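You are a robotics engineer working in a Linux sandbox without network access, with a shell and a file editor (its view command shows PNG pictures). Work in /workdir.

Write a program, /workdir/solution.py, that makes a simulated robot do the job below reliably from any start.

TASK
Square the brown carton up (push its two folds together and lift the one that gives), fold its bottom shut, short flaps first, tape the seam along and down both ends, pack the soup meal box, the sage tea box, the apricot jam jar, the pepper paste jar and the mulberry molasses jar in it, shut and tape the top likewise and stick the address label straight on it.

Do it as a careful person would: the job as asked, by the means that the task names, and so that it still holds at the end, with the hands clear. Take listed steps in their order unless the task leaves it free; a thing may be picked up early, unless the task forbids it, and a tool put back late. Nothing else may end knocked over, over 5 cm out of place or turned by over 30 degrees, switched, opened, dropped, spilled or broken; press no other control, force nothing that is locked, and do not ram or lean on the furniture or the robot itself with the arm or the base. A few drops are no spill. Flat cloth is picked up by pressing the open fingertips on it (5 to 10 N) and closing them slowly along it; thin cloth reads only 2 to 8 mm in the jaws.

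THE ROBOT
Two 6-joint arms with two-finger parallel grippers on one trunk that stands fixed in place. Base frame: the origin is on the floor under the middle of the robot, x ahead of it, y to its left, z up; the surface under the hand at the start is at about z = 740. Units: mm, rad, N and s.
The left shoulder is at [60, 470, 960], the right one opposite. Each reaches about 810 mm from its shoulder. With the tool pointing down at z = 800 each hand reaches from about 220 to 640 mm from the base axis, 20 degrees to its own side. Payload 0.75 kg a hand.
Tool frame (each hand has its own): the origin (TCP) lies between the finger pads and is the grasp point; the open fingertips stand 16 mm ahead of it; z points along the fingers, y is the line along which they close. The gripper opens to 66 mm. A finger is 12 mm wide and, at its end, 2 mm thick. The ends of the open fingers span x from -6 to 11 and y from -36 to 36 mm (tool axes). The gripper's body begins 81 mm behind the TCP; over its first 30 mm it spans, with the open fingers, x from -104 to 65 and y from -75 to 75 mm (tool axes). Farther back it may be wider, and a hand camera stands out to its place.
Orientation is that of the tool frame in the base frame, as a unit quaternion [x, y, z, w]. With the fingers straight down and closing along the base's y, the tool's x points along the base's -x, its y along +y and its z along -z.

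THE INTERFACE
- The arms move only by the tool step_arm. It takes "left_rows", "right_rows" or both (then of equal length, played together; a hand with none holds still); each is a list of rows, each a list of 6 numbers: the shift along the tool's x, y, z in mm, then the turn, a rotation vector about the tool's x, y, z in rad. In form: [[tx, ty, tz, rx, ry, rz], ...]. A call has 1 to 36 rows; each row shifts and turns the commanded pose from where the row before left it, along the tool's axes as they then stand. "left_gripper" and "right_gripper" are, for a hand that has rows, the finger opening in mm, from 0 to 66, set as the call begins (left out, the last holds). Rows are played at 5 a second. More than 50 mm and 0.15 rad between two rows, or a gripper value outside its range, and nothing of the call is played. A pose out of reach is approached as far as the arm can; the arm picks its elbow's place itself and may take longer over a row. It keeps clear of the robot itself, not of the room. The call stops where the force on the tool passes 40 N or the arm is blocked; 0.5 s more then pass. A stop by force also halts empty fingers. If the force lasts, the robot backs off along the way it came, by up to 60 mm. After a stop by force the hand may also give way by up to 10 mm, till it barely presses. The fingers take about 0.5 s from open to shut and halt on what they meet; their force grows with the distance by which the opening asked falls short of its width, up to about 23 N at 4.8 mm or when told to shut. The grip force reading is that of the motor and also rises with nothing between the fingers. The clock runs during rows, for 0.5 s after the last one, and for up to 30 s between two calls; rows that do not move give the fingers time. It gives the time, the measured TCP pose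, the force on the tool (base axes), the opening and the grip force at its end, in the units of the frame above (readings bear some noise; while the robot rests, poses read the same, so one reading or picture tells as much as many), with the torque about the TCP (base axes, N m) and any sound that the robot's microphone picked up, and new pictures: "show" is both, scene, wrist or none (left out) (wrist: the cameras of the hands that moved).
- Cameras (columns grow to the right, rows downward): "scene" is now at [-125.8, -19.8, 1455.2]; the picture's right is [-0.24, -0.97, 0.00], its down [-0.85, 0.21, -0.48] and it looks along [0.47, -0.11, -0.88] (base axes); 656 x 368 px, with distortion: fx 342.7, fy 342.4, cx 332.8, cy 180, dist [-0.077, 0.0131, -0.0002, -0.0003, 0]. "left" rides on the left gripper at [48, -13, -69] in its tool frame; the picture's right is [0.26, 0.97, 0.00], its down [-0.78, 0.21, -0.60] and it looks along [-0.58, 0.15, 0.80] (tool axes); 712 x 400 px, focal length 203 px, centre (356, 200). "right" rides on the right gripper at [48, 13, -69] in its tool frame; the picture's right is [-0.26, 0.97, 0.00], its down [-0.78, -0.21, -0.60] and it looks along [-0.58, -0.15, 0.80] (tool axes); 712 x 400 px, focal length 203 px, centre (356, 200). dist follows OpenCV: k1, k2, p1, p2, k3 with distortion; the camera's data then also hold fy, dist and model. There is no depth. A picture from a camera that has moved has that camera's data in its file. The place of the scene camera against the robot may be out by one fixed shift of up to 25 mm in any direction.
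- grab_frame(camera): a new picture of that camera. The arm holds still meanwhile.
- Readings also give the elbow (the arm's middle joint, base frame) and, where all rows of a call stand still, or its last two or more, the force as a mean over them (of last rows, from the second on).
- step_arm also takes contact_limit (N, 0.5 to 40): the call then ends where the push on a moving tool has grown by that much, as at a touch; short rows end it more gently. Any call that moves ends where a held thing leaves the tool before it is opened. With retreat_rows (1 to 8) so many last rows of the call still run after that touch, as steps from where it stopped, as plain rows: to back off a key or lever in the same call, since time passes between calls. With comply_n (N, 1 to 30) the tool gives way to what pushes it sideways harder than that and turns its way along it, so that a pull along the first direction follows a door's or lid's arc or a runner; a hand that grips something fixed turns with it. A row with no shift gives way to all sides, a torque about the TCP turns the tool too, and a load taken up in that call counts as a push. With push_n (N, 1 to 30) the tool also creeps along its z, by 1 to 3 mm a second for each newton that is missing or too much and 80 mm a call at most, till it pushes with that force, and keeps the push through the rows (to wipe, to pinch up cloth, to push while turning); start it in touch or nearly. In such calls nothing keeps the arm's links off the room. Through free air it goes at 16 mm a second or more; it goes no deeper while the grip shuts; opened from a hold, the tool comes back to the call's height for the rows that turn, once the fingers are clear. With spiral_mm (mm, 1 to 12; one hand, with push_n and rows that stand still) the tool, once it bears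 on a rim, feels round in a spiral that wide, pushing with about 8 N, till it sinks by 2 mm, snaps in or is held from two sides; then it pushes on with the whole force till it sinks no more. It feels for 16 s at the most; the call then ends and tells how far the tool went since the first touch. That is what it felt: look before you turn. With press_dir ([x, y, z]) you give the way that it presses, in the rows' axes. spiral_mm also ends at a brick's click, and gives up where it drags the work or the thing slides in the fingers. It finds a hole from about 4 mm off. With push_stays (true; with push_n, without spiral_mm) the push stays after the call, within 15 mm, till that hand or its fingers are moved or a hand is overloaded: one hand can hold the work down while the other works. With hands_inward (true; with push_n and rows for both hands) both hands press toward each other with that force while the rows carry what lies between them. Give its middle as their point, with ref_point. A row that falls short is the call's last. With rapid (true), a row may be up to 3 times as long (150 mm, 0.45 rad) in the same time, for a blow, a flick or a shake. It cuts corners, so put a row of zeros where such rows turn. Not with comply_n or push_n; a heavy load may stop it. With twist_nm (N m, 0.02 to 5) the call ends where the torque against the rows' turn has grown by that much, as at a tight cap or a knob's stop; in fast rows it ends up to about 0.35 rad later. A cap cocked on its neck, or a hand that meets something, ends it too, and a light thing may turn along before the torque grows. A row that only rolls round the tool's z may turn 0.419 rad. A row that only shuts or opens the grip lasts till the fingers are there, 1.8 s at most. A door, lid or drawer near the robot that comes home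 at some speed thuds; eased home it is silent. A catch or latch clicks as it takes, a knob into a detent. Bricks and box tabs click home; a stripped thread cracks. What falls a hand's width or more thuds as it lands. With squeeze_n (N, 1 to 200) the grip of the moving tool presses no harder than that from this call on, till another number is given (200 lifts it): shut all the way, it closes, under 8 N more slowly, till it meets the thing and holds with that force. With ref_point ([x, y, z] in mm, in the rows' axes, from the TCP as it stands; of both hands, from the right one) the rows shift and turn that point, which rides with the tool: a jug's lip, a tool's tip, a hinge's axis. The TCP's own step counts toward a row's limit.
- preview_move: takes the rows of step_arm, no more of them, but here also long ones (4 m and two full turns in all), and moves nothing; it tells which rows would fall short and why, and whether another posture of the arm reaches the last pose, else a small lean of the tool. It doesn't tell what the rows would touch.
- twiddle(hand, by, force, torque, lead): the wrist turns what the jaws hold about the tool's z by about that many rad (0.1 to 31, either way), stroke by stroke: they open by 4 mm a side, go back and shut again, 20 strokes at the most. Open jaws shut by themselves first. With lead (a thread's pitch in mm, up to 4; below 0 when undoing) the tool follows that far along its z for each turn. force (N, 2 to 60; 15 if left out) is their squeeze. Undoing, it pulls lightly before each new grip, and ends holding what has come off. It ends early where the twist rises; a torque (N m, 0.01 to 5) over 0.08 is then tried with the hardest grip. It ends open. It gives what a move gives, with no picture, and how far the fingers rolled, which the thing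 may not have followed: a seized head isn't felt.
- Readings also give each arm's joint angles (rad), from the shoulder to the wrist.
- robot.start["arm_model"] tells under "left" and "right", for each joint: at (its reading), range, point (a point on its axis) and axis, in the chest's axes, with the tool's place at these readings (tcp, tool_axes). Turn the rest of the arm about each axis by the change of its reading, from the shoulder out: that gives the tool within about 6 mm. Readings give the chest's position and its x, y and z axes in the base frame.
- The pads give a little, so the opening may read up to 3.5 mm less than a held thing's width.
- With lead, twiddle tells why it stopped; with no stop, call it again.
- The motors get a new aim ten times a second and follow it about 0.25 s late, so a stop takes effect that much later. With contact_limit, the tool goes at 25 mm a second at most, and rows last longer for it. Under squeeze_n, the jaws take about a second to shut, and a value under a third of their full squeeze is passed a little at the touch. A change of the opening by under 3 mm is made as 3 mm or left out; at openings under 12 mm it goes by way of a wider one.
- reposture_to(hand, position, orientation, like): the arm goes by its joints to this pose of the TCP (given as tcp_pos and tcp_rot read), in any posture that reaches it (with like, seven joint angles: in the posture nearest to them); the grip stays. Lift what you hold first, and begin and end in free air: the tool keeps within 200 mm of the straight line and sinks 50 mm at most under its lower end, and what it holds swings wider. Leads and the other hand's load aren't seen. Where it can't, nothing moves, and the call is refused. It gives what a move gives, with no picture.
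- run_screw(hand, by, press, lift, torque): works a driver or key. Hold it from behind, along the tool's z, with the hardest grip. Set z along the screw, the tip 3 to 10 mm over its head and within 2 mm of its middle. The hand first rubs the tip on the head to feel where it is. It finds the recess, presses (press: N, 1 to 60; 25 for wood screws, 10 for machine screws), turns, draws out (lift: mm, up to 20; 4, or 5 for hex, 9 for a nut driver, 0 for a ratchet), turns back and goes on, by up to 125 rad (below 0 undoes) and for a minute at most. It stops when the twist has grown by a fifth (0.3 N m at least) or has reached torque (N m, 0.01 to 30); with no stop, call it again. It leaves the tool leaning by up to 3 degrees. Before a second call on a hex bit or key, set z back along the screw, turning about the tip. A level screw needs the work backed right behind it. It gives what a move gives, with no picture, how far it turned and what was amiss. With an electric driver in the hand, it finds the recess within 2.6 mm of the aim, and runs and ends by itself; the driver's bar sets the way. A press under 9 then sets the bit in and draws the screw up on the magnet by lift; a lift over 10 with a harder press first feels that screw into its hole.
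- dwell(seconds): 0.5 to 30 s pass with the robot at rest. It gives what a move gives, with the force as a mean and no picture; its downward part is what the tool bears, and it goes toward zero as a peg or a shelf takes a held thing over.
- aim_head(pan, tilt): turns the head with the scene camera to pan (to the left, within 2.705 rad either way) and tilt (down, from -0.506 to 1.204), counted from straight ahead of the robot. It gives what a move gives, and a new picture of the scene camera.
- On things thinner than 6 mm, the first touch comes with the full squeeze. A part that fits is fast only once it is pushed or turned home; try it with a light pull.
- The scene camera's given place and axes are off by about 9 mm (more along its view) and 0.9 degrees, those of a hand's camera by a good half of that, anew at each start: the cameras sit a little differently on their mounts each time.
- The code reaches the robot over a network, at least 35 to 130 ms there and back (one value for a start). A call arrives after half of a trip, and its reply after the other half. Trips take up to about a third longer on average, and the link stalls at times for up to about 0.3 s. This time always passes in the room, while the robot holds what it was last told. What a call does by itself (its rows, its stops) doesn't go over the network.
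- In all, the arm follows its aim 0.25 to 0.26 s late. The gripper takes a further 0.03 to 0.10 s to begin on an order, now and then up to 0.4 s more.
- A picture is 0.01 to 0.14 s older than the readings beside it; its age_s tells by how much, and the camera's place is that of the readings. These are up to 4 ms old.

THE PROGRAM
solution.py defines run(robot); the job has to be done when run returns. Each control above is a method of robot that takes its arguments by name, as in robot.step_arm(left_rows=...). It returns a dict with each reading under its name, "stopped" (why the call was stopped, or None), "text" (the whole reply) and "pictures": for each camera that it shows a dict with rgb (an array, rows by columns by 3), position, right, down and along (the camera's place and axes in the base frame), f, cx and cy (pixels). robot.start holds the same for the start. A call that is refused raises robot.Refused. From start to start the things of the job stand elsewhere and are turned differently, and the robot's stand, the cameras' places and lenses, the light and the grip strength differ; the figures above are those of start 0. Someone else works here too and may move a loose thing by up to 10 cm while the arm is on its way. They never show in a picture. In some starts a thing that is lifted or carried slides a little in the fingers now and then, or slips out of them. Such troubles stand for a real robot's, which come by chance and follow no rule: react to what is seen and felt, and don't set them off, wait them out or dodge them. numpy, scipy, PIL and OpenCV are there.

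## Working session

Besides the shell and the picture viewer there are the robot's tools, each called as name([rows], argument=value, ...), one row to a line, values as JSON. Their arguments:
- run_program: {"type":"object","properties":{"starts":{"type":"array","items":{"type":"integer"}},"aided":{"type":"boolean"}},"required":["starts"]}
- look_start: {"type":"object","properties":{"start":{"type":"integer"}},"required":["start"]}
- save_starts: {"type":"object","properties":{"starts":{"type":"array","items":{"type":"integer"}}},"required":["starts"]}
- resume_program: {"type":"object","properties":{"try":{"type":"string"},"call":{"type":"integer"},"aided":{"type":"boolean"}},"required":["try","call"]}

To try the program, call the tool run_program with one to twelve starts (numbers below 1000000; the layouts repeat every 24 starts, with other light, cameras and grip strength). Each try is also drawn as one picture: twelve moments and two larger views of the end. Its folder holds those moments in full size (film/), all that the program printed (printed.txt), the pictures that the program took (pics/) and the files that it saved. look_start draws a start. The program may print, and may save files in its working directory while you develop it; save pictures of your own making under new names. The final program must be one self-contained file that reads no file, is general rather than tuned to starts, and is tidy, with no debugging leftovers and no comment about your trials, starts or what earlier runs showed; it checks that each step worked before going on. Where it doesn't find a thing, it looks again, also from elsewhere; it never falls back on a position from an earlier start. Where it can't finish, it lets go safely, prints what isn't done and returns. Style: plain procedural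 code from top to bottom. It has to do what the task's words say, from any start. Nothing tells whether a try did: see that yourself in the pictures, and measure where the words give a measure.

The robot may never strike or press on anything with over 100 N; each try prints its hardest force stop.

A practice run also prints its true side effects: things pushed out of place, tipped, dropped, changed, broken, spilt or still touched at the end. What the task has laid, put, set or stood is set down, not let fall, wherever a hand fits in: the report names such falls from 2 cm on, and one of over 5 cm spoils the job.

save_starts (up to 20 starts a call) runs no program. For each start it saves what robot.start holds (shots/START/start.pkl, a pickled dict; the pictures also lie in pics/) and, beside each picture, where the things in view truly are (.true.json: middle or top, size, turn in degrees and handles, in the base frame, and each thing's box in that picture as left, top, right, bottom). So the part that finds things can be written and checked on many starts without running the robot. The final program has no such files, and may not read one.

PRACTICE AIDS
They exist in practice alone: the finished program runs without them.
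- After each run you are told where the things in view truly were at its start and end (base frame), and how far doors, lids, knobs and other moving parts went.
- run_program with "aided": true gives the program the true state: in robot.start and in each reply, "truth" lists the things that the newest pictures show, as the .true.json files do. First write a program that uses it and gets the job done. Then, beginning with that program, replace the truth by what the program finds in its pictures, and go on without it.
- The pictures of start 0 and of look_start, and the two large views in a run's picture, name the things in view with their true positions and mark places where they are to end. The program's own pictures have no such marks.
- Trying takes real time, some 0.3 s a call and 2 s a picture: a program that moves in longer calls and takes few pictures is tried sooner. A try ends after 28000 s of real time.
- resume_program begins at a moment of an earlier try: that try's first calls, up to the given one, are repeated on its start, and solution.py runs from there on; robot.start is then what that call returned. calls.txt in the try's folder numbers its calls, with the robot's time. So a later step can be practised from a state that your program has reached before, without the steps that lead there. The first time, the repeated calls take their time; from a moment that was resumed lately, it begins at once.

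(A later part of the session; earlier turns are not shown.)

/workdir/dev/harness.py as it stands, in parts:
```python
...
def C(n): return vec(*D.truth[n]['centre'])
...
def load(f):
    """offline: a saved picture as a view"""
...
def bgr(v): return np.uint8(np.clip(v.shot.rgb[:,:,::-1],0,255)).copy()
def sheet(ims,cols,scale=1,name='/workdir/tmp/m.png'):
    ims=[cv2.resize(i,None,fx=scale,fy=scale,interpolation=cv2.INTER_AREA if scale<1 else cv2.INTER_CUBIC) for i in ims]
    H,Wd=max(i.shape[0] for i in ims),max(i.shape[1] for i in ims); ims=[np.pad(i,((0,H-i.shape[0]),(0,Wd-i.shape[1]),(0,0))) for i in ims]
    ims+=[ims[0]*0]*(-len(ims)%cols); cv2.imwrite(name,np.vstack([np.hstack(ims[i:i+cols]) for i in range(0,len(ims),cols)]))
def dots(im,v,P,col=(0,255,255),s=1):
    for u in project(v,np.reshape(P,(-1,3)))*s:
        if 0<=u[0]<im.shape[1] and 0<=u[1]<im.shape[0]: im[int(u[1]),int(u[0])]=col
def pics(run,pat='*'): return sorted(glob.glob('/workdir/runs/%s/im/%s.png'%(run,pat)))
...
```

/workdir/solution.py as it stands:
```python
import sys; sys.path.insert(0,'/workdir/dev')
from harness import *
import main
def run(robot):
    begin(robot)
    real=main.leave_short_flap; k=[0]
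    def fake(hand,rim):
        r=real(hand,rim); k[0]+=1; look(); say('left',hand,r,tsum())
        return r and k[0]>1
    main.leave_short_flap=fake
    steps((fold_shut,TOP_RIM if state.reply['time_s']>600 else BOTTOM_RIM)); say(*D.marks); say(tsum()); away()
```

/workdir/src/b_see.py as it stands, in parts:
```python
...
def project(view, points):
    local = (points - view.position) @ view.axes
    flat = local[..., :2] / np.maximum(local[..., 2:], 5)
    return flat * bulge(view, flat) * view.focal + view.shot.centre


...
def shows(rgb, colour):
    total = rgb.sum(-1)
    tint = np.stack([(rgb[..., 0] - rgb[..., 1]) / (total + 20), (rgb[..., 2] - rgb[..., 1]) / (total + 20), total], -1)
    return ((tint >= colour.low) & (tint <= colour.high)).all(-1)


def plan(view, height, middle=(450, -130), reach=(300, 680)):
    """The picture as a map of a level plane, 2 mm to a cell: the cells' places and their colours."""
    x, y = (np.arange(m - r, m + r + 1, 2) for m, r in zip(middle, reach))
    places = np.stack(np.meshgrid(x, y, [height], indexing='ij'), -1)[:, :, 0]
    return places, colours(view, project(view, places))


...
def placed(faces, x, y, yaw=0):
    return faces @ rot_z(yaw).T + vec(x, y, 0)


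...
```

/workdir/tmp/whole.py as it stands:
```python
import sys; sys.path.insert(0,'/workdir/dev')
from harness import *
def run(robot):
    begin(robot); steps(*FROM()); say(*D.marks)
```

resume_program(try="164_start57", call=171, aided=true)

```text
start 57: the program ran to its end; ended at 432 s after 60 calls; force stops 0; side effects: none; picture: runs/168_start57/film.png
truly, at the start (base frame, mm): brown carton middle [445.0, -75.0, 742.0], turned -90.0 degrees; soup meal box middle [422.0, 96.0, 754.0], turned 0.0 degrees; brown carton inside top [400.0, -75.0, 818.0], turned -90.0 degrees; sage tea box middle [455.0, 210.0, 753.0], turned -90.0 degrees; apricot jam jar middle [349.0, 120.0, 770.0], turned 83.0 degrees; pepper paste jar middle [490.0, 285.0, 770.0], turned 82.0 degrees; mulberry molasses jar middle [343.0, 239.0, 770.0], turned -113.0 degrees; address label middle [570.0, 135.0, 815.0], turned -90.0 degrees; brown carton left bottom flap middle [360.0, -40.0, 748.0], turned to 0.0 degrees (shut 90.0, open 0.0); brown carton front bottom flap middle [356.0, -75.0, 742.0], turned to 0.0 degrees (shut 90.0, open 0.0); brown carton left wall middle [445.0, -40.0, 748.0], turned to 2.0 degrees (shut 90.0, open 0.0); label feeder middle [596.0, 135.0, 777.0], turned -90.0 degrees; brown carton back bottom flap middle [356.0, -225.0, 751.0], turned to 0.0 degrees (shut 90.0, open 0.0); brown carton back wall middle [445.0, -225.0, 751.0], turned to 178.0 degrees (shut 90.0, open 0.0); brown carton left top flap middle [530.0, -40.0, 748.0], turned to 0.0 degrees (shut 90.0, open 0.0); brown carton front top flap middle [534.0, -75.0, 742.0], turned to 0.0 degrees (shut 90.0, open 0.0)
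truly, at the end (base frame, mm): soup meal box middle [483.0, 484.0, 754.0], turned 60.0 degrees; sage tea box middle [359.0, 483.0, 753.0], turned 179.0 degrees; apricot jam jar middle [579.0, 483.0, 770.0], turned 22.0 degrees; pepper paste jar middle [490.0, 285.0, 770.0], turned 82.0 degrees; address label middle [570.0, 135.0, 815.0], turned -90.0 degrees; brown carton right wall middle [350.0, -304.0, 866.0], turned to 88.7 degrees (shut 90.0, open 0.0); brown carton right bottom flap middle [351.0, -266.0, 915.0], turned to 88.0 degrees (shut 90.0, open 0.0); brown carton right top flap middle [350.0, -304.0, 782.0], turned to 0.0 degrees (shut 90.0, open 0.0); brown carton back bottom flap middle [399.0, -195.0, 940.0], turned to 52.4 degrees (shut 90.0, open 0.0); red tape gun middle [464.0, -456.0, 769.0], turned 10.0 degrees
truly, parts that move: brown carton left bottom flap turns from 90 (shut) to 0 (open) degrees: 0 at the start, 0 to 109.8 on the way, 88 at the end; brown carton front bottom flap turns from 90 (shut) to 0 (open) degrees: 0 at the start, 0 to 90.3 on the way, 52.5 at the end; brown carton left wall turns from 90 (shut) to 0 (open) degrees: 2 at the start, 2 to 89.4 on the way, 88.7 at the end; brown carton back bottom flap turns from 90 (shut) to 0 (open) degrees: 0 at the start, -2.6 to 90.3 on the way, 52.4 at the end; brown carton back wall turns from 90 (shut) to 0 (open) degrees: 178 at the start, 90.6 to 178 on the way, 91.3 at the end; brown carton left top flap turns from 90 (shut) to 0 (open) degrees: 0 at the start, 0 to 0 on the way, -0 at the end; brown carton front top flap turns from 90 (shut) to 0 (open) degrees: 0 at the start, 0 to 4 on the way, 1.3 at the end; brown carton right bottom flap turns from 90 (shut) to 0 (open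) degrees: -0 at the start, -0 to 105.3 on the way, 88 at the end
#183 fold_short_flaps.both l[ 313 -125  934] F[-1  3  2] w25 r[ 316 -291  936] F[-2 -2  2] w26 STOP stopped in row 3 (right hand): the held thing left the tool; the comma
left right True C[273, -208, 866] y-90 t90 bB-2 bW91 fB62 lB89 lW88 rB87
left left False C[281, -144, 866] y-90 t90 bB-2 bW92 fB37 lB88 lW87 rB82
fold_shut 230
C[276, -189, 866] y-91 t90 bB52 fB52 rB88
```

```bash
cd /workdir && W=170 ./lg 168 | tail -22
```

```text
#200 nudge l[316 0 955] F[5 -5 -2] w66 lag [-1 -1 -3]
#202 nudge l[317 16 1042] F[-1 0 -4] w0 lag [0 0 -1] => C[281, -144, 866] y-90 t90 bB-2 fB37 lB88 rB82
left left False C[281, -144, 866] y-90 t90 bB-2 fB37 lB88 rB82
 share 0.96
 carton [358. -144. -0.] skew -2 [32. 85. -4. 85.] cerr ?
#211 slide_carton l[357 -5 876] F[-4 4 3] w66 r[358 -283 876] F[3 -1 -3] w66 lag [-1 1 -1] [0 -1 0]
#212 slide_carton l[356 -56 876] F[-4 16 3] w66 r[349 -317 877] F[4 -9 -3] w66 lag [19 14 -7] [3 -9 -1]
#213 slide_carton l[350 35 917] F[4 -5 -4] w66 r[349 -411 917] F[-1 2 -3] w66 lag [0 0 0] [-1 0 0]
 share 0.92
 carton [361. -186. 3.] skew -2 [37. 85. -4. 85.] cerr [0.8 -1.9 0.1] => C[283, -188, 866] y-87 t90 bB-2 fB36 rB82
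 share 0.90
 carton [361. -186. 3.] skew -2 [36. 85. -4. 85.] cerr [0.8 -1.9 0.1]
#222 bend_long_flaps l[301 -140 980] F[1 0 3] w0 r[458 -191 986] F[10 2 2] w0 lag [0 0 0] [0 -1 -1]
#223 bend_long_flaps l[319 -141 935] F[0 3 13] w0 r[399 -196 936] F[4 1 17] w0 lag [0 -8 26] [4 2 14] => C[275, -189, 866] y-91 t90 bB90 bT2 fB90 lB90 rB90
#225 fold_shut
#226 leave_long_flaps l[291 -139 997] F[1 0 -4] w0 r[425 -193 999] F[-8 -2 -2] w0 lag [-2 1 -2] [-1 -1 0]
#227 leave_long_flaps l[290 -140 1047] F[0 0 -4] w0 r[425 -192 1049] F[-1 1 -3] w0 lag [-3 0 -1] [-1 0 0]
 share 0.88
 carton [358. -192. -1.] skew 0 [54. 88. 50. 88.] cerr [6. -1.3 0.1]
== fold_shut: call 230
fold_shut 230
C[276, -189, 866] y-91 t90 bB52 fB52 rB88
```

```bash
cd /workdir && cp tmp/whole.py solution.py
```

```text
(no output)
```

run_program(starts=[72,73,74,75,76,78], aided=true)

```text
start 72: the program ran to its end; ended at 1348 s after 665 calls; force stops 0; side effects: none; picture: runs/169_start72/film.png
truly, at the start (base frame, mm): brown carton middle [395.0, -225.0, 742.0], turned -90.0 degrees; soup meal box middle [424.0, 32.0, 754.0], turned -46.0 degrees; brown carton inside top [350.0, -225.0, 818.0], turned -90.0 degrees; sage tea box middle [385.0, 181.0, 753.0], turned 118.0 degrees; apricot jam jar middle [268.0, 204.0, 770.0], turned 156.0 degrees; pepper paste jar middle [531.0, 94.0, 770.0], turned 77.0 degrees; mulberry molasses jar middle [290.0, 120.0, 770.0], turned -90.0 degrees; address label middle [520.0, -15.0, 815.0], turned -90.0 degrees; brown carton left bottom flap middle [310.0, -190.0, 748.0], turned to 0.0 degrees (shut 90.0, open 0.0); brown carton front bottom flap middle [306.0, -225.0, 742.0], turned to 0.0 degrees (shut 90.0, open 0.0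); brown carton left wall middle [395.0, -190.0, 748.0], turned to 2.0 degrees (shut 90.0, open 0.0); label feeder middle [546.0, -15.0, 777.0], turned -90.0 degrees; brown carton left top flap middle [480.0, -190.0, 748.0], turned to 0.0 degrees (shut 90.0, open 0.0); brown carton front top flap middle [484.0, -225.0, 742.0], turned to 0.0 degrees (shut 90.0, open 0.0); brown carton back bottom flap middle [306.0, -375.0, 751.0], turned to 0.0 degrees (shut 90.0, open 0.0); brown carton back wall middle [395.0, -375.0, 751.0], turned to 178.0 degrees (shut 90.0, open 0.0)
truly, at the end (base frame, mm): brown carton middle [426.0, -180.0, 792.0], turned -90.0 degrees; address label middle [379.0, -175.0, 845.0], turned 179.0 degrees; red tape gun middle [419.0, -609.0, 769.0], turned 10.0 degrees; brown carton right top flap middle [348.0, -254.0, 839.0], turned to 90.0 degrees (shut 90.0, open 0.0); brown carton right wall middle [348.0, -292.0, 792.0], turned to 89.6 degrees (shut 90.0, open 0.0); brown carton back top flap middle [310.0, -180.0, 843.0], turned to 90.3 degrees (shut 90.0, open 0.0)
truly, parts that move: brown carton left bottom flap turns from 90 (shut) to 0 (open) degrees: 0 at the start, 0 to 109.2 on the way, 89.7 at the end; brown carton front bottom flap turns from 90 (shut) to 0 (open) degrees: 0 at the start, -0.5 to 90.3 on the way, 90 at the end; brown carton left wall turns from 90 (shut) to 0 (open) degrees: 2 at the start, 2 to 135.1 on the way, 89.6 at the end; brown carton left top flap turns from 90 (shut) to 0 (open) degrees: 0 at the start, -104.2 to 107.5 on the way, 90 at the end; brown carton front top flap turns from 90 (shut) to 0 (open) degrees: 0 at the start, -97.2 to 90.3 on the way, 90.3 at the end; brown carton back bottom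 flap turns from 90 (shut) to 0 (open) degrees: 0 at the start, -15.7 to 90.3 on the way, 90 at the end; brown carton back wall turns from 90 (shut) to 0 (open) degrees: 178 at the start, 45 to 178 on the way, 90.4 at the end; brown carton back top flap turns from 90 (shut) to 0 (open) degrees: 0 at the start, -95.8 to 90.3 on the way, 90.3 at the end
get_ready 3 calibrate 48 survey 49 clear_goods 159 square_up 216 stand_bottom_up 228 fold_shut 269 tape 337 turn_over 355 stand_top_up 367 spread_flaps 389 pack 408 pack 427 pack 449 pack 471 pack 491 slide_carton 498 fold_shut 550 tape 616 stick_label 663

start 73: the program ran to its end; ended at 706 s after 381 calls; force stops 0; side effects: none; picture: runs/169_start73/film.png
truly, at the start (base frame, mm): brown carton middle [395.0, -125.0, 742.0], turned -90.0 degrees; soup meal box middle [389.0, 46.0, 754.0], turned 100.0 degrees; brown carton inside top [350.0, -125.0, 818.0], turned -90.0 degrees; sage tea box middle [405.0, 160.0, 753.0], turned -90.0 degrees; apricot jam jar middle [375.0, 254.0, 770.0], turned 74.0 degrees; pepper paste jar middle [564.0, -27.0, 770.0], turned -94.0 degrees; mulberry molasses jar middle [284.0, 251.0, 770.0], turned -175.0 degrees; address label middle [520.0, 85.0, 815.0], turned -90.0 degrees; brown carton left bottom flap middle [310.0, -90.0, 748.0], turned to 0.0 degrees (shut 90.0, open 0.0); brown carton front bottom flap middle [306.0, -125.0, 742.0], turned to 0.0 degrees (shut 90.0, open 0.0); brown carton left wall middle [395.0, -90.0, 748.0], turned to 2.0 degrees (shut 90.0, open 0.0); brown carton left top flap middle [480.0, -90.0, 748.0], turned to 0.0 degrees (shut 90.0, open 0.0); brown carton back bottom flap middle [306.0, -275.0, 751.0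], turned to 0.0 degrees (shut 90.0, open 0.0); brown carton front top flap middle [484.0, -125.0, 742.0], turned to 0.0 degrees (shut 90.0, open 0.0); brown carton back wall middle [395.0, -275.0, 751.0], turned to 178.0 degrees (shut 90.0, open 0.0); label feeder middle [546.0, 85.0, 777.0], turned -90.0 degrees
truly, at the end (base frame, mm): brown carton middle [443.0, -32.0, 792.0], turned -92.0 degrees; soup meal box middle [376.0, -93.0, 761.0], turned 1.0 degrees; brown carton inside top [366.0, -28.0, 748.0], turned -92.0 degrees; sage tea box middle [405.0, 427.0, 753.0], turned -180.0 degrees; apricot jam jar middle [375.0, 254.0, 770.0], turned 74.0 degrees; pepper paste jar middle [587.0, 353.0, 770.0], turned 148.0 degrees; mulberry molasses jar middle [284.0, 251.0, 770.0], turned -175.0 degrees; address label middle [520.0, 85.0, 815.0], turned -90.0 degrees; red tape gun middle [426.0, -508.0, 769.0], turned 10.0 degrees; brown carton right top flap middle [360.0, -170.0, 863.0], turned to -52.3 degrees (shut 90.0, open 0.0)
truly, parts that move: brown carton left bottom flap turns from 90 (shut) to 0 (open) degrees: 0 at the start, 0 to 107.5 on the way, 89.8 at the end; brown carton front bottom flap turns from 90 (shut) to 0 (open) degrees: 0 at the start, 0 to 90.3 on the way, 90.1 at the end; brown carton left wall turns from 90 (shut) to 0 (open) degrees: 2 at the start, 2 to 135.1 on the way, 89.9 at the end; brown carton left top flap turns from 90 (shut) to 0 (open) degrees: 0 at the start, -104.5 to 0 on the way, -52.4 at the end; brown carton back bottom flap turns from 90 (shut) to 0 (open) degrees: 0 at the start, -16.7 to 90.3 on the way, 90 at the end; brown carton front top flap turns from 90 (shut) to 0 (open) degrees: 0 at the start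, -100.1 to 2.8 on the way, -50.3 at the end; brown carton back wall turns from 90 (shut) to 0 (open) degrees: 178 at the start, 45 to 178 on the way, 90.1 at the end; brown carton back top flap turns from 90 (shut) to 0 (open) degrees: 0 at the start, -94.9 to 4.9 on the way, -46.9 at the end
FAILED pack Trouble('the soup meal box is nowhere to be seen') [('pack', 52), ('find_again', 54)]
get_ready 3 calibrate 48 survey 49 clear_goods 125 square_up 170 stand_bottom_up 182 fold_shut 223 tape 289 turn_over 307 stand_top_up 319 spread_flaps 341 failed 380

start 74: the program ran to its end; ended at 480 s after 243 calls; force stops 0; side effects: pc gun is still touched; picture: runs/169_start74/film.png
truly, at the start (base frame, mm): soup meal box middle [467.0, 75.0, 754.0], turned 82.0 degrees; brown carton inside top [423.0, -200.0, 818.0], turned -61.0 degrees; sage tea box middle [364.0, 56.0, 753.0], turned 161.0 degrees; apricot jam jar middle [447.0, 167.0, 770.0], turned -81.0 degrees; pepper paste jar middle [564.0, 270.0, 770.0], turned 8.0 degrees; mulberry molasses jar middle [408.0, 289.0, 770.0], turned -156.0 degrees; address label middle [646.0, 110.0, 815.0], turned -62.0 degrees; brown carton left bottom flap middle [371.0, -189.0, 748.0], turned to 0.0 degrees (shut 90.0, open 0.0); brown carton left wall middle [445.0, -147.0, 748.0], turned to 2.0 degrees (shut 90.0, open 0.0); brown carton front bottom flap middle [385.0, -221.0, 742.0], turned to 0.0 degrees (shut 90.0, open 0.0); brown carton left top flap middle [519.0, -106.0, 748.0], turned to 0.0 degrees (shut 90.0, open 0.0); brown carton front top flap middle [540.0, -135.0, 742.0], turned to 0.0 degrees (shut 90.0, open 0.0); brown carton back bottom flap middle [458.0, -352.0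, 751.0], turned to 0.0 degrees (shut 90.0, open 0.0); brown carton back wall middle [535.0, -309.0, 751.0], turned to 178.0 degrees (shut 90.0, open 0.0); brown carton back top flap middle [613.0, -266.0, 751.0], turned to 0.0 degrees (shut 90.0, open 0.0)
truly, at the end (base frame, mm): brown carton middle [329.0, -184.0, 866.0], turned -90.0 degrees; soup meal box middle [488.0, 427.0, 754.0], turned 60.0 degrees; brown carton inside top [406.0, -185.0, 911.0], turned -90.0 degrees; sage tea box middle [364.0, 427.0, 753.0], turned -179.0 degrees; apricot jam jar middle [585.0, 430.0, 770.0], turned -125.0 degrees; pepper paste jar middle [564.0, 270.0, 770.0], turned 8.0 degrees; mulberry molasses jar middle [408.0, 289.0, 770.0], turned -156.0 degrees; address label middle [646.0, 110.0, 815.0], turned -62.0 degrees; red tape gun middle [389.0, -461.0, 1098.0], turned -66.0 degrees; brown carton right bottom flap middle [406.0, -258.0, 913.0], turned to 90.0 degrees (shut 90.0, open 0.0); brown carton right wall middle [406.0, -297.0, 866.0], turned to 89.8 degrees (shut 90.0, open 0.0); brown carton front bottom flap middle [367.0, -185.0, 917.0], turned to 90.3 degrees (shut 90.0, open 0.0); brown carton back bottom flap middle [445.0, -185.0, 917.0], turned to 90.3 degrees (shut 90.0, open 0.0)
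truly, parts that move: brown carton left bottom flap turns from 90 (shut) to 0 (open) degrees: 0 at the start, 0 to 109.7 on the way, 90 at the end; brown carton left wall turns from 90 (shut) to 0 (open) degrees: 2 at the start, 2 to 135.1 on the way, 89.8 at the end; brown carton front bottom flap turns from 90 (shut) to 0 (open) degrees: 0 at the start, 0 to 90.3 on the way, 90.3 at the end; brown carton left top flap turns from 90 (shut) to 0 (open) degrees: 0 at the start, 0 to 0 on the way, -0 at the end; brown carton front top flap turns from 90 (shut) to 0 (open) degrees: 0 at the start, -2.7 to 3 on the way, -0.7 at the end; brown carton back bottom flap turns from 90 (shut) to 0 (open) degrees: 0 at the start, -16.1 to 90.3 on the way, 90.3 at the end; brown carton back wall turns from 90 (shut) to 0 (open) degrees: 178 at the start, 45 to 178 on the way, 90.2 at the end; brown carton back top flap turns from 90 (shut) to 0 (open) degrees: 0 at the start, 0 to 5.1 on the way, 1.8 at the end
#162 fold_short_flaps.both l[ 351 -111  942] F[-2  2  1] w36 r[ 356 -274  939] F[ 0 -1  1] w36 STOP stopped in row 4 (left hand): the held thing left the tool; the comman
FAILED tape Trouble("a place is out of the right arm's reach") [('tape', 127), ('put_gun_back', 100), ('lower_gun', 72), ('move_gun', 21), ('_logged', 114), ('move', 283), ('orders_for', 273)]
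get_ready 3 calibrate 48 survey 49 clear_goods 99 square_up 140 stand_bottom_up 152 fold_shut 195 failed 242

start 75: the program ran to its end; ended at 1295 s after 639 calls; force stops 0; side effects: none; picture: runs/169_start75/film.png
truly, at the start (base frame, mm): soup meal box middle [485.0, 230.0, 754.0], turned 58.0 degrees; brown carton inside top [436.0, -172.0, 818.0], turned -121.0 degrees; sage tea box middle [405.0, 124.0, 753.0], turned -106.0 degrees; apricot jam jar middle [323.0, -24.0, 770.0], turned -71.0 degrees; pepper paste jar middle [474.0, 19.0, 770.0], turned 57.0 degrees; mulberry molasses jar middle [321.0, 260.0, 770.0], turned -96.0 degrees; address label middle [595.0, 72.0, 815.0], turned -61.0 degrees; brown carton front bottom flap middle [398.0, -150.0, 742.0], turned to 0.0 degrees (shut 90.0, open 0.0); brown carton back bottom flap middle [321.0, -279.0, 751.0], turned to 0.0 degrees (shut 90.0, open 0.0); brown carton left bottom flap middle [419.0, -122.0, 748.0], turned to 0.0 degrees (shut 90.0, open 0.0); brown carton back wall middle [398.0, -324.0, 751.0], turned to 178.0 degrees (shut 90.0, open 0.0); brown carton left wall middle [492.0, -165.0, 748.0], turned to 2.0 degrees (shut 90.0, open 0.0); brown carton left top flap middle [565.0, -208.0, 748.0], turned to 0.0 degrees (shut 90.0, open 0.0); brown carton front top flap middle [551.0, -240.0, 742.0], turned to 0.0 degrees (shut 90.0, open 0.0); brown carton back top flap middle [474.0, -369.0, 751.0], turned to 0.0 degrees (shut 90.0, open 0.0)
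truly, at the end (base frame, mm): brown carton middle [430.0, -139.0, 792.0], turned -89.0 degrees; address label middle [384.0, -136.0, 845.0], turned 176.0 degrees; red tape gun middle [469.0, -558.0, 769.0], turned 9.0 degrees; brown carton right top flap middle [354.0, -214.0, 839.0], turned to 90.0 degrees (shut 90.0, open 0.0); brown carton right wall middle [354.0, -252.0, 792.0], turned to 89.9 degrees (shut 90.0, open 0.0)
truly, parts that move: brown carton front bottom flap turns from 90 (shut) to 0 (open) degrees: 0 at the start, -0.1 to 90.3 on the way, 90 at the end; brown carton back bottom flap turns from 90 (shut) to 0 (open) degrees: 0 at the start, -16.9 to 90.3 on the way, 90 at the end; brown carton left bottom flap turns from 90 (shut) to 0 (open) degrees: 0 at the start, 0 to 98.2 on the way, 89.7 at the end; brown carton back wall turns from 90 (shut) to 0 (open) degrees: 178 at the start, 45 to 178 on the way, 90.1 at the end; brown carton left wall turns from 90 (shut) to 0 (open) degrees: 2 at the start, 2 to 135.1 on the way, 89.9 at the end; brown carton left top flap turns from 90 (shut) to 0 (open) degrees: 0 at the start, -103.4 to 100.6 on the way, 90 at the end; brown carton front top flap turns from 90 (shut) to 0 (open) degrees: 0 at the start, -98.9 to 90.3 on the way, 90.2 at the end; brown carton back top flap turns from 90 (shut) to 0 (open) degrees: 0 at the start, -92.8 to 90.3 on the way, 90.3 at the end
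#203 fold_short_flaps.both l[ 306 -115  937] F[1 0 2] w36 r[ 307 -277  944] F[-2 -2  2] w37 STOP stopped in row 5 (right hand): the held thing left the tool; the comma
get_ready 3 calibrate 49 survey 50 clear_goods 100 square_up 181 stand_bottom_up 193 fold_shut 235 tape 301 turn_over 319 stand_top_up 331 spread_flaps 353 pack 372 pack 391 pack 410 pack 429 pack 449 slide_carton 456 fold_shut 508 tape 574 stick_label 636

start 76: the program ran to its end; ended at 1186 s after 599 calls; force stops 0; side effects: none; picture: runs/169_start76/film.png
truly, at the start (base frame, mm): brown carton middle [344.0, -171.0, 742.0], turned -62.0 degrees; soup meal box middle [406.0, 44.0, 754.0], turned -85.0 degrees; brown carton inside top [305.0, -193.0, 818.0], turned -62.0 degrees; sage tea box middle [533.0, 246.0, 753.0], turned -175.0 degrees; apricot jam jar middle [290.0, 29.0, 770.0], turned -85.0 degrees; pepper paste jar middle [372.0, 189.0, 770.0], turned -111.0 degrees; mulberry molasses jar middle [348.0, 314.0, 770.0], turned -172.0 degrees; address label middle [520.0, 62.0, 815.0], turned -112.0 degrees; brown carton left wall middle [328.0, -140.0, 748.0], turned to 2.0 degrees (shut 90.0, open 0.0); brown carton left top flap middle [403.0, -100.0, 748.0], turned to 0.0 degrees (shut 90.0, open 0.0); brown carton left bottom flap middle [253.0, -181.0, 748.0], turned to 0.0 degrees (shut 90.0, open 0.0); brown carton front top flap middle [423.0, -129.0, 742.0], turned to 0.0 degrees (shut 90.0, open 0.0); label feeder middle [544.0, 53.0, 777.0], turned -112.0 degrees; brown carton front bottom flap middle [266.0, -213.0, 742.0], turned to 0.0 degrees (shut 90.0, open 0.0); brown carton back wall middle [415.0, -304.0, 751.0], turned to 178.0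 degrees (shut 90.0, open 0.0); brown carton back top flap middle [493.0, -262.0, 751.0], turned to 0.0 degrees (shut 90.0, open 0.0)
truly, at the end (base frame, mm): brown carton middle [430.0, -178.0, 792.0], turned -89.0 degrees; address label middle [384.0, -177.0, 845.0], turned -178.0 degrees; red tape gun middle [417.0, -506.0, 769.0], turned 10.0 degrees; brown carton right top flap middle [355.0, -254.0, 839.0], turned to 90.0 degrees (shut 90.0, open 0.0); brown carton right wall middle [356.0, -292.0, 792.0], turned to 89.6 degrees (shut 90.0, open 0.0); brown carton back top flap middle [315.0, -181.0, 843.0], turned to 90.3 degrees (shut 90.0, open 0.0)
truly, parts that move: brown carton left wall turns from 90 (shut) to 0 (open) degrees: 2 at the start, 2 to 135.1 on the way, 89.6 at the end; brown carton left top flap turns from 90 (shut) to 0 (open) degrees: 0 at the start, -104 to 110 on the way, 90 at the end; brown carton left bottom flap turns from 90 (shut) to 0 (open) degrees: 0 at the start, 0 to 107.1 on the way, 89.7 at the end; brown carton front top flap turns from 90 (shut) to 0 (open) degrees: 0 at the start, -96.5 to 90.3 on the way, 90.3 at the end; brown carton front bottom flap turns from 90 (shut) to 0 (open) degrees: 0 at the start, 0 to 90.3 on the way, 90 at the end; brown carton back wall turns from 90 (shut) to 0 (open) degrees: 178 at the start, 45 to 178 on the way, 90.4 at the end; brown carton back top flap turns from 90 (shut) to 0 (open) degrees: 0 at the start, -96.3 to 90.3 on the way, 90.3 at the end; brown carton back bottom flap turns from 90 (shut) to 0 (open) degrees: 0 at the start, -15.6 to 90.3 on the way, 90 at the end
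#441 fold_short_flaps.both l[312 -99 861] F[-1  4  1] w26 r[ 311 -265  860] F[-1 -1  2] w25 STOP stopped in row 3 (right hand): the held thing left the tool; the comma
get_ready 3 calibrate 48 survey 49 clear_goods 98 square_up 141 stand_bottom_up 153 fold_shut 194 tape 260 turn_over 278 stand_top_up 290 spread_flaps 312 pack 331 pack 350 pack 369 pack 388 pack 411 slide_carton 418 fold_shut 471 tape 544 stick_label 597

start 78: the program ran to its end; ended at 1289 s after 653 calls; force stops 0; side effects: none; picture: runs/169_start78/film.png
truly, at the start (base frame, mm): brown carton middle [434.0, -204.0, 742.0], turned -111.0 degrees; soup meal box middle [491.0, 7.0, 754.0], turned -147.0 degrees; brown carton inside top [392.0, -188.0, 818.0], turned -111.0 degrees; sage tea box middle [461.0, 212.0, 753.0], turned 90.0 degrees; apricot jam jar middle [376.0, 9.0, 770.0], turned -19.0 degrees; pepper paste jar middle [391.0, 120.0, 770.0], turned 26.0 degrees; mulberry molasses jar middle [316.0, 215.0, 770.0], turned 142.0 degrees; address label middle [614.0, 46.0, 815.0], turned -69.0 degrees; brown carton left bottom flap middle [367.0, -140.0, 748.0], turned to 0.0 degrees (shut 90.0, open 0.0); brown carton front bottom flap middle [351.0, -172.0, 742.0], turned to 0.0 degrees (shut 90.0, open 0.0); brown carton left wall middle [446.0, -171.0, 748.0], turned to 2.0 degrees (shut 90.0, open 0.0); brown carton back bottom flap middle [297.0, -311.0, 751.0], turned to 0.0 degrees (shut 90.0, open 0.0); brown carton left top flap middle [525.0, -202.0, 748.0], turned to 0.0 degrees (shut 90.0, open 0.0); brown carton back wall middle [379.0, -344.0, 751.0], turned to 178.0 degrees (shut 90.0, open 0.0); brown carton front top flap middle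 [516.0, -236.0, 742.0], turned to 0.0 degrees (shut 90.0, open 0.0); brown carton back top flap middle [462.0, -376.0, 751.0], turned to 0.0 degrees (shut 90.0, open 0.0)
truly, at the end (base frame, mm): brown carton middle [432.0, -144.0, 792.0], turned -91.0 degrees; address label middle [389.0, -137.0, 845.0], turned 178.0 degrees; red tape gun middle [469.0, -553.0, 769.0], turned 10.0 degrees; brown carton right top flap middle [355.0, -217.0, 839.0], turned to 90.0 degrees (shut 90.0, open 0.0); brown carton right wall middle [354.0, -255.0, 792.0], turned to 89.9 degrees (shut 90.0, open 0.0)
truly, parts that move: brown carton left bottom flap turns from 90 (shut) to 0 (open) degrees: 0 at the start, 0 to 108.3 on the way, 89.7 at the end; brown carton front bottom flap turns from 90 (shut) to 0 (open) degrees: 0 at the start, 0 to 90.3 on the way, 90 at the end; brown carton left wall turns from 90 (shut) to 0 (open) degrees: 2 at the start, 2 to 135.1 on the way, 89.9 at the end; brown carton back bottom flap turns from 90 (shut) to 0 (open) degrees: 0 at the start, -17.2 to 90.3 on the way, 90 at the end; brown carton left top flap turns from 90 (shut) to 0 (open) degrees: 0 at the start, -102.6 to 109.3 on the way, 90 at the end; brown carton back wall turns from 90 (shut) to 0 (open) degrees: 178 at the start, 45 to 178 on the way, 90.1 at the end; brown carton front top flap turns from 90 (shut) to 0 (open) degrees: 0 at the start, -101 to 90.3 on the way, 90.3 at the end; brown carton back top flap turns from 90 (shut) to 0 (open) degrees: 0 at the start, -95.4 to 90.3 on the way, 90.3 at the end
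#212 fold_short_flaps.both l[ 316 -114  939] F[-1  3  2] w36 r[ 317 -276  942] F[-2 -1  2] w35 STOP stopped in row 4 (right hand): the held thing left the tool; the comma
get_ready 3 calibrate 48 survey 49 clear_goods 133 square_up 190 stand_bottom_up 202 fold_shut 244 tape 310 turn_over 328 stand_top_up 340 spread_flaps 362 pack 383 pack 403 pack 422 pack 441 pack 462 slide_carton 469 fold_shut 521 tape 587 stick_label 650
```

```bash
cd /workdir; W=170 ./lg 169_start73 spread_flaps | head -32; W=200 ./lg 169_start74 fold_shut | tail -14; sed -n 1,112p src/g_gun.py
```

```text
== spread_flaps: call 341
#344 look => C[421, -21, 792] y-87 t90 lT-52 rT-52
#346 pick_up l[519 442 808] F[2 0 1] w66 lag [-1 1 0]
#347 pick_up l[519 440 801] F[2 0 2] w66 lag [0 1 -1]
#348 pick_up l[520 426 766] F[2 0 2] w66 lag [0 0 0]
#350 carry l[362 -58 913] F[-7 10 -3] w52 lag [-3 1 -2]
#351 stow l[366 -73 875] F[-7 11 -1] w52 lag [1 1 0]
#352 stow l[366 -92 789] F[-7 13 2] w52 lag [0 1 0]
#353 stow l[368 -94 781] F[5 -8 0] w52 STOP 5 touch [0 0 0] => C[438, -31, 792] y-91 t85 bB90 bT-46 fB90 fT-51 lB89 rB89 rT-52
#356 stow l[367 -59 921] F[7 -11 0] w62 lag [2 0 4]
 share 0.77
 carton [360. -31. -1.] skew -0 [-48. -53. -48. -52.] cerr [-6. -2.5 1. ] => C[443, -32, 792] y-92 t90 rT-52
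#363 views_from_elsewhere C[443, -32, 792] y-92 t90 rT-52 => C[443, -32, 792] y-92 t90 rT-52
#365 views_from_elsewhere C[443, -32, 792] y-92 t90 rT-52 => C[443, -32, 792] y-92 t90 rT-52
#367 views_from_elsewhere C[443, -32, 792] y-92 t90 rT-52 => C[443, -32, 792] y-92 t90 rT-52
#370 look => C[443, -32, 792] y-92 t90 bT-46 fT-50 lB89 lT-52
#374 look => C[443, -32, 792] y-92 t90 bT-46 fB90 fT-50 lB89 lT-52
#378 look => C[443, -32, 792] y-92 t90 rT-52
FAILED pack Trouble('the soup meal box is nowhere to be seen') [('pack', 52), ('find_again', 54)]
== failed: call 380 => C[443, -32, 792] y-92 t90 rT-52
get_ready 3 calibrate 48 survey 49 clear_goods 125 square_up 170 stand_bottom_up 182 fold_shut 223 tape 289 turn_over 307 stand_top_up 319 spread_flaps 341 failed 380
#231 move_gun l[390 -150 936] F[0 2 23] w40 r[410 -510 1066] F[0 -1 -1] w22 lag [-1 -1 0] [6 -11 60]
#232 look => C[327, -192, 866] y-90 t90 bB90 fB90 lB90 rB90
 gun [-0.6 3.9 18.2 -0.4 -7.3 -7.7] 0.41
#234 move_gun l[379 -158 936] F[-1 6 18] w40 r[393 -495 1030] F[0 -9 -1] w23 heard: rip, rip lag [1 -14 -2] [7 -11 57]
#235 move_gun l[379 -158 936] F[-2 6 19] w40 r[391 -470 1053] F[0 -6 -7] w23 lag [-1 -12 -3] [5 -12 57]
#236 move_gun l[379 -158 936] F[-3 5 18] w40 r[391 -452 1066] F[0 -7 -8] w23 heard: snap lag [0 -12 -2] [5 -12 57]
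#237 move_gun l[379 -158 936] F[1 -10 24] w39 r[398 -464 1222] F[-5 1 -10] w23 lag [-1 0 -2] [-5 -19 59]
#238 lift_off l[348 -118 1006] F[4 -12 0] w40 lag [-1 1 0]
#240 move_gun r[380 -480 1199] F[6 -1 2] w22 lag [0 0 -1]
#241 look => C[329, -184, 866] y-90 t90 bB90 fB90 rB90
 gun [0.7 8.8 16.4 -0.9 0. 0. ] 0.55
FAILED tape Trouble("a place is out of the right arm's reach") [('tape', 127), ('put_gun_back', 100), ('lower_gun', 72), ('move_gun', 21), ('_logged', 114), ('move', 283), ('orders_for', 273)]
== failed: call 242 => C[329, -184, 866] y-90 t90 bB90 fB90 rB90
get_ready 3 calibrate 48 survey 49 clear_goods 99 square_up 140 stand_bottom_up 152 fold_shut 195 failed 242


# ---------------------------------------------------------------- handling the tape gun

# The gun's frame lies in the middle of its handle: x points to its head, z along the roller's axle.
ROLLER = vec(232, -33.5, 0)
GUN_PARTS = ((prism(circle(55, -24), 48) + vec(126, 24.5, 0), TAPE),
             (prism(circle(36, -25)[1:9], 1) + vec(126, 24.5, 0), RED),
             (prism(oblong((-57.5, 56), (-9.6, 9.6), -14), 28), RED))
HANDLE = prism(oblong((-64, 65), (-10.5, 10.5), -14), 28)
GUN_WEIGHT = 2.9
GUN_UP = vec(380, -480, 1200), facing(0, 17)


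class Dropped(Trouble):
    """The tape gun has slipped out of the fingers."""


def move_gun(way, left_way=None, **options):
    """Move the right hand, which holds the gun, and with it the left one if that has a way too."""
    stop = opening('right') > 12 and move({'right': way, 'left': left_way} if left_way else {'right': way}, **options)
    if opening('right') < 12:
        raise Dropped('the tape gun has slipped out of the fingers')
    if stop:
        raise Trouble('the tape gun has run into something')


def gun_arc(middle, yaw, tilt=0, pull=0, lean=(0, 0), roll=0, length=235):
    """Poses that raise the gun's handle from this tilt till the gun, turning between the fingers, hangs on its head.

    On the way the head is pulled back along the table, and the fingers' lean goes from one angle to the other.
    """
    def grip(angle):
        back = pull * min(1, (angle - tilt) / 40)
        return middle + rot_z(yaw) @ vec(243 * cos(tilt) - length * cos(angle) - back, 0, 2 + length * sin(angle) - 243 * sin(tilt))

    return [(grip(angle), facing(yaw, np.interp(angle, (tilt, 95), lean), roll)) for angle in np.linspace(tilt, 95, 20)]


def working_arc(place, slid=0):
    """The arc that leaves the gun in the hand as it is used; slid is how far it hangs lower than it should."""
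    pull = max(0, np.linalg.norm(place[:2] - shoulder('right')[:2]) - 395)
    return gun_arc(vec(*place[:2], TABLE + 30), place[2], 0, pull + slid, (15, 24), 0, 235 + slid)


def tip_gun_over(grip):
    """Lean a gun that stands on the rim of its roll till it will settle on its side."""
    leaned = [(grip[0] + 25 * side * grip[1][:, 1], grip[1] @ rot_x(42 * side)) for side in (1, -1)]
    leaned = [pose for pose in leaned if reachable('right', [grip, pose, backed(pose, 130)], joints_now('right'))]
    go('right', max(leaned, key=lambda pose: clearance(hull(pose)), default=grip), step=5, turn=0.06)


def raise_gun(arc):
    """Take the handle lightly, lead it along an arc and grip it hard; tells if the fingers found it."""
    go('right', backed(arc[0], 40), step=20)
    settle('right')
    go('right', arc[0], step=8, contact_limit=20)
    go('right', state.aim['right'], wait=8, grip=0, squeeze_n=10)
    if not 17 < opening('right') < 42:
        set_grip('right', 66, squeeze_n=200)
        go('right', backed(state.aim['right'], 130))
        return False
    state.load['right'] = GUN_WEIGHT, (0, 0, 0)
    state.things.pop('tape gun', None)
    move_gun(arc[1:], step=15)
    set_grip('right', 0, squeeze_n=200)
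    return True


def lower_gun(arc):
    """Stand the hanging gun on its head, lower its handle along an arc and let go."""
    move_gun(raised(arc[-1], 35), step=25, turn=0.06)
    move_gun(arc[::-1], step=12)
    state.load['right'] = NO_LOAD
    if opening('right') > 29:
        tip_gun_over(arc[0])
    set_grip('right', 66)
    go('right', backed(state.aim['right'], 120))


def take_gun():
    for _ in range(5):
        was = state.places['tape gun']
        travel('right', backed(working_arc(was)[0], 130))
        set_grip('right', 66)
        place = find_gun(look('right'))
        if place is None:
            raise Dropped('the tape gun is not where it lay')
        note_place('tape gun', place)
        if np.linalg.norm(place[:2] - was[:2]) < 20 and raise_gun(working_arc(place)):
            move_gun([raised(state.aim['right'], 35), GUN_UP], step=22, turn=0.06)
            state.gun = vec(-3, 3, 17)
            return measure_gun()
    raise Trouble('the tape gun cannot be picked up')


def put_gun_back():
    move_gun(GUN_UP, step=25, turn=0.06)
    measure_gun()
    lower_gun(working_arc(state.gun_home, max(0, state.gun[1] - 8)))
    note_place('tape gun', state.gun_home)
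    park('right')


def gun_seat(x, z, pitch, lean=0):
    """The middle of the gun's handle and the gun's axes, in the tool."""
    return vec(x, 0, z), rot_y(pitch - 90) @ rot_z(lean)


def measure_gun(carton=None):
    """Note how the gun sits between the fingers and, given the carton's faces, how far ahead the hand sees the seam."""
    def model(figures):
```

```bash
cd /workdir && sed -n 1,110p src/b_see.py; ls runs/169_start73/im | grep -v pkl | tail -14 | tr '\n' ' '
```

```text
# ---------------------------------------------------------------- cameras

TABLE_COLOUR = vec(120, 145, 110)
EDGE_LOSS = 0.5  # pixels by which a thing's colour ends inside its shaded edge


def camera(shot):
    """A picture with its camera's true place, by the calibration in force."""
    if shot.name == 'scene':
        errors = state.errors['scene']
        position, axes, zoom = shot.position + errors[:3], matrix_of(errors[3:6]) @ shot.axes, 1 + errors[6]
    else:
        errors = state.errors[shot.name]
        read, true = forward(shot.name, shot.joints), forward(shot.name, shot.joints + errors[:6])
        position = true[0] + true[1] @ (read[1].T @ (shot.position - read[0]) + errors[6:9])
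        axes, zoom = true[1] @ matrix_of(errors[9:]) @ read[1].T @ shot.axes, 1
    return SimpleNamespace(shot=shot, position=position, axes=axes, focal=shot.focal * zoom)


def look(name='scene'):
    """Take a picture, with its colours brought to a standard light."""
    if name != 'scene':
        call('dwell', seconds=0.5)
    data = call('grab_frame', camera=name)['pictures'][name]
    view = camera(SimpleNamespace(
        name=name, rgb=cv2.GaussianBlur(np.float32(data['rgb']), (0, 0), 0.7),
        joints=None if name == 'scene' else joint_readings(name),
        position=vec(*data['position']), axes=np.column_stack([data['right'], data['down'], data['along']]),
        focal=vec(data['f'], data.get('fy', data['f'])), centre=vec(data['cx'], data['cy']),
        lens=data.get('dist', (0, 0))[:2]))
    if name not in state.gains:
        state.gains[name] = np.float32(TABLE_COLOUR / table_colour(view))
    view.shot.rgb *= state.gains[name]
    restore_red(view.shot.rgb)
    return view


def restore_red(rgb):
    """Strong light burns the red out of pale things: give it back to what is much brighter than the table round it."""
    table, total = np.float32(shows(rgb, GREEN)), rgb.sum(-1)
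    weight, light = (cv2.GaussianBlur(layer, (0, 0), 30) for layer in (table * total ** 2, table * total ** 3))
    glare = np.clip((total * (weight + 1) / (light + 400) - 1.17) / 0.08, 0, 1)
    rgb[..., 0] += glare * np.maximum(rgb[..., 1] - rgb[..., 0], 0)


def table_colour(view):
    spots = np.stack(np.meshgrid(range(300, 620, 8), range(-650, 330, 8), [TABLE]), -1)[:, :, 0]
    rgb = colours(view, project(view, spots)).reshape(-1, 3)
    rgb = rgb[rgb[:, 1] > 0.55 * np.percentile(rgb[:, 1], 90)]
    green = rgb[:, 1] / (rgb[:, 0] + 1)
    return np.median(rgb[green > np.percentile(green, 90) - 0.1], axis=0)


def bulge(view, flat):
    square = np.minimum((flat ** 2).sum(-1, keepdims=True), 3)
    return 1 + square * (view.shot.lens[0] + square * view.shot.lens[1])


def project(view, points):
    local = (points - view.position) @ view.axes
    flat = local[..., :2] / np.maximum(local[..., 2:], 5)
    return flat * bulge(view, flat) * view.focal + view.shot.centre


def on_level(view, pixels, height):
    """Where the rays through these pixels meet a level plane."""
    flat = seen = (pixels - view.shot.centre) / view.focal
    for _ in range(8):
        flat = seen / bulge(view, flat)
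    rays = flat @ view.axes[:, :2].T + view.axes[:, 2]
    return view.position + rays * (height - view.position[2]) / np.minimum(rays[..., 2:], -1e-3)


def colours(view, pixels):
    """The colours at a two-dimensional array of pixels; black outside the picture."""
    return cv2.remap(view.shot.rgb, np.float32(pixels - 0.5), None, cv2.INTER_LINEAR)


def looking(hand, eye, target, up):
    """The pose that has a hand's camera at eye and shows the target beyond the fingertips."""
    s = SIDE[hand]
    along = unit(vec(-0.38, 0.10 * s, 0.92))
    right = unit(np.cross(vec(-0.78, 0.21 * s, -0.60), along))
    ahead = unit(target - eye)
    across = unit(np.cross(up, ahead))
    axes = np.column_stack([across, np.cross(ahead, across), ahead]) @ np.vstack([right, np.cross(along, right), along])
    return eye - axes @ vec(48, -13 * s, -69), axes


# ---------------------------------------------------------------- finding things

def paint(red=(-1, 1), blue=(-1, 1), bright=(0, 9999), contrast=(1, 1, 1)):
    """A class of colours, and the blend of channels in which it stands out from the table."""
    return SimpleNamespace(low=vec(red[0], blue[0], bright[0]), high=vec(red[1], blue[1], bright[1]),
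                           contrast=vec(*contrast))


CARD = paint((0.015, 0.10), (-0.175, -0.06), (130, 700), (1, -0.83, 0))
GOLD = paint((0, 0.10), (-0.4, -0.18), contrast=(1, 0, -1.1))
RED = paint((0.21, 1), contrast=(1, -0.83, 0))
TAPE = paint((0.09, 0.2), (-0.4, -0.12), contrast=(1, -0.83, 0))
CREAM = paint((-0.03, 0.025), (-0.125, -0.055), (280, 9999), (1, -0.83, 0))
SAGE = paint((-0.12, -0.02), (-0.4, -0.125), contrast=(0, 0.76, -1))
WHITE = paint((-0.045, 0.02), (-0.075, 0.05), (470, 9999))
PAPER = paint((-0.05, 0.03), (-0.06, 0.05), (430, 9999))
BLACK = paint((-0.05, 0.04), (-0.05, 0.08), (0, 330))
GREEN = paint((-0.1, -0.045), (-0.125, -0.05), (200, 700))

354s.png 358s.png 359s.png 362s.png 363s.png 364s.png 365s.png 366s.png 367s.png 368s.png 371l.png 375l.png 379r.png 381s.png 
```

```bash
cd /workdir && python3 - <<'E'
import sys; sys.path.insert(0,'/workdir/dev')
from harness import *
ims=[]
for f,c in (('169_start73/im/359s',(360,-31,-1)),('169_start72/im/408s',None),('169_start75/im/372s',None)):
    fs=pics(f.split('/')[0],'*s'); k=int(f[-4:-1]); f=min(fs,key=lambda g:abs(int(os.path.basename(g)[:-5])-k)); v=load(f)
    if c is None: c=(C('brown carton')[0]-77,C('brown carton')[1],0)
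    state.carton=vec(*c)
    x,y,floor=STOWAGE['soup meal box'][1]
    _,rgb=plan(v,floor+GOODS['soup meal box'][2],placed(vec(x,y,0),*state.carton)[:2],(20,20))
    s=rgb.sum(-1); print(f,[round(shows(rgb,k).mean(),2) for k in (CREAM,WHITE,SAGE,CARD)],np.median(rgb.reshape(-1,3),0))
    u=project(v,placed(vec(x,y,floor+28),*state.carton)).astype(int); im=bgr(v)
    dots(im,v,placed(np.array([(x+a,y+b,floor+28) for a in(-20,20) for b in (-20,20)]),*state.carton))
    ims.append(im[u[1]-45:u[1]+45,u[0]-75:u[0]+45])
sheet(ims,3,4)
E
sed -n 1,110p src/d_goods.py
```

```text
/workdir/runs/169_start73/im/359s.png [np.float64(0.06), np.float64(0.02), np.float64(0.0), np.float64(0.41)] [147.2 138.3 116.2]
/workdir/runs/169_start72/im/408s.png [np.float64(0.34), np.float64(0.61), np.float64(0.0), np.float64(0.1)] [176.8 173.6 147.8]
/workdir/runs/169_start75/im/372s.png [np.float64(0.27), np.float64(0.61), np.float64(0.0), np.float64(0.14)] [176.2 172.3 149.2]


# ---------------------------------------------------------------- picking and placing

PITCHES = 0, 10, 20, 30, 40, -10, -20
PACKING_ROOM = block((350, -22), 0, (140, 175), TABLE + 150)  # what the open carton takes up while it is packed


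def holding_pose(name, x, y, floor, yaw, pitch):
    """The hand's pose round one of the goods that stands at x, y on a floor."""
    return vec(x, y, floor + (50 if name in JARS else 25 + 16 * (cos(pitch) - 1) + 6 * abs(sin(pitch)))), facing(yaw, pitch)


def merit(hand, name, pose):
    """How much room the open hand has on its way in to a pose; negative if it cannot get there."""
    way = [backed(pose, by) for by in (0, 30, 60, 100)]
    if not reachable(hand, way + [raised(pose, 120)]):
        return -100
    joints = inverse(hand, pose)
    return min(22, *(clearance(hull(step), [name]) for step in way)) - 2 * abs(joints[3]) - abs(joints[5])


def grasp_yaws(name):
    return range(-180, 180, 15) if name in JARS else state.places[name][2] + vec(-90, 90)


def best_grasp(hand, name, pitches):
    """The merit, yaw and pitch of the best way to take a thing."""
    return max((merit(hand, name, holding_pose(name, *state.places[name][:2], TABLE, yaw, pitch)) - 0.15 * abs(pitch - pitches[0]),
                yaw, pitch) for pitch in pitches for yaw in grasp_yaws(name))


def packing_pitch(name):
    return 5 if name in JARS else 20


def packing_merit(name, x, y, yaw):
    """The merit of taking one of the goods from a place when the open carton stands ready for it."""
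    pose = holding_pose(name, x, y, TABLE, yaw, packing_pitch(name))
    return min(merit('left', name, pose), gap(hull(pose), PACKING_ROOM))


def other_things(name):
    return [thing for other, thing in state.things.items() if other != name]


def find_again(name):
    """Look all over the table for one of the goods that is not where it was."""
    park('left', 'right')
    for view in views_from_elsewhere():
        place = find_good(view, name, but=other_things(name))
        if place is not None:
            return note_place(name, place)
    raise Trouble(f'the {name} is nowhere to be seen')


def review_goods():
    """With the hands parked, note where any of the goods has got to that is no longer where it was."""
    def moved(place):
        return place is None or np.linalg.norm(place[:2] - state.places[name][:2]) > 25

    view = look()
    for name in GOODS:
        if name in state.things and moved(measure(view, name, state.places[name])):
            place = find_good(view, name, state.places[name], other_things(name))
            if place is not None and moved(place):
                note('      review', name, state.places[name].round(), place.round())
                note_place(name, place)


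def is_holding(hand, name):
    return abs(opening(hand) - GOODS[name][0] + 1) < 5


def close_look(hand, name):
    """Measure one of the goods under the hand, from other places too if glare or a finger spoils the view."""
    place = find_good(look(hand), name, state.places[name], other_things(name))
    for pose in [shifted(state.aim[hand], state.aim[hand][1] @ vec(x, 0, -25)) for x in (45, -45)]:
        if place is None and reachable(hand, [pose]) and clearance(hull(pose)) > 10:
            go(hand, pose)
            place = find_good(look(hand), name, state.places[name], other_things(name))
    return place


def pick_up(hand, name, pitches):
    """Take one of the goods off the table; tells the pitch at which it is held, or None if it cannot be had."""
    for _ in range(5):
        worth, yaw, pitch = best_grasp(hand, name, pitches)
        if worth < -5:
            return None
        was = state.places[name]
        travel(hand, backed(holding_pose(name, *was[:2], TABLE, yaw, pitch), 100))
        if opening(hand) < 64:
            set_grip(hand, 66)
        place = close_look(hand, name)
        if place is None:
            find_again(name)
            continue
        note_place(name, place)
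        turn = 0 if name in JARS else wrap(place[2] - was[2], 180)
        pose = holding_pose(name, *place[:2], TABLE, yaw + turn, pitch)
        if np.linalg.norm(place[:2] - was[:2]) > 20 or abs(turn) > 15 or not reachable(hand, [pose], room=0.03):
            continue
        go(hand, backed(pose, 45), step=25)
        settle(hand)
        go(hand, backed(pose, 38), step=5)
        go(hand, pose, step=5, contact_limit=12)
        if state.aim[hand][0][2] < pose[0][2] + 9:
            set_grip(hand, 0)
            if is_holding(hand, name):
```

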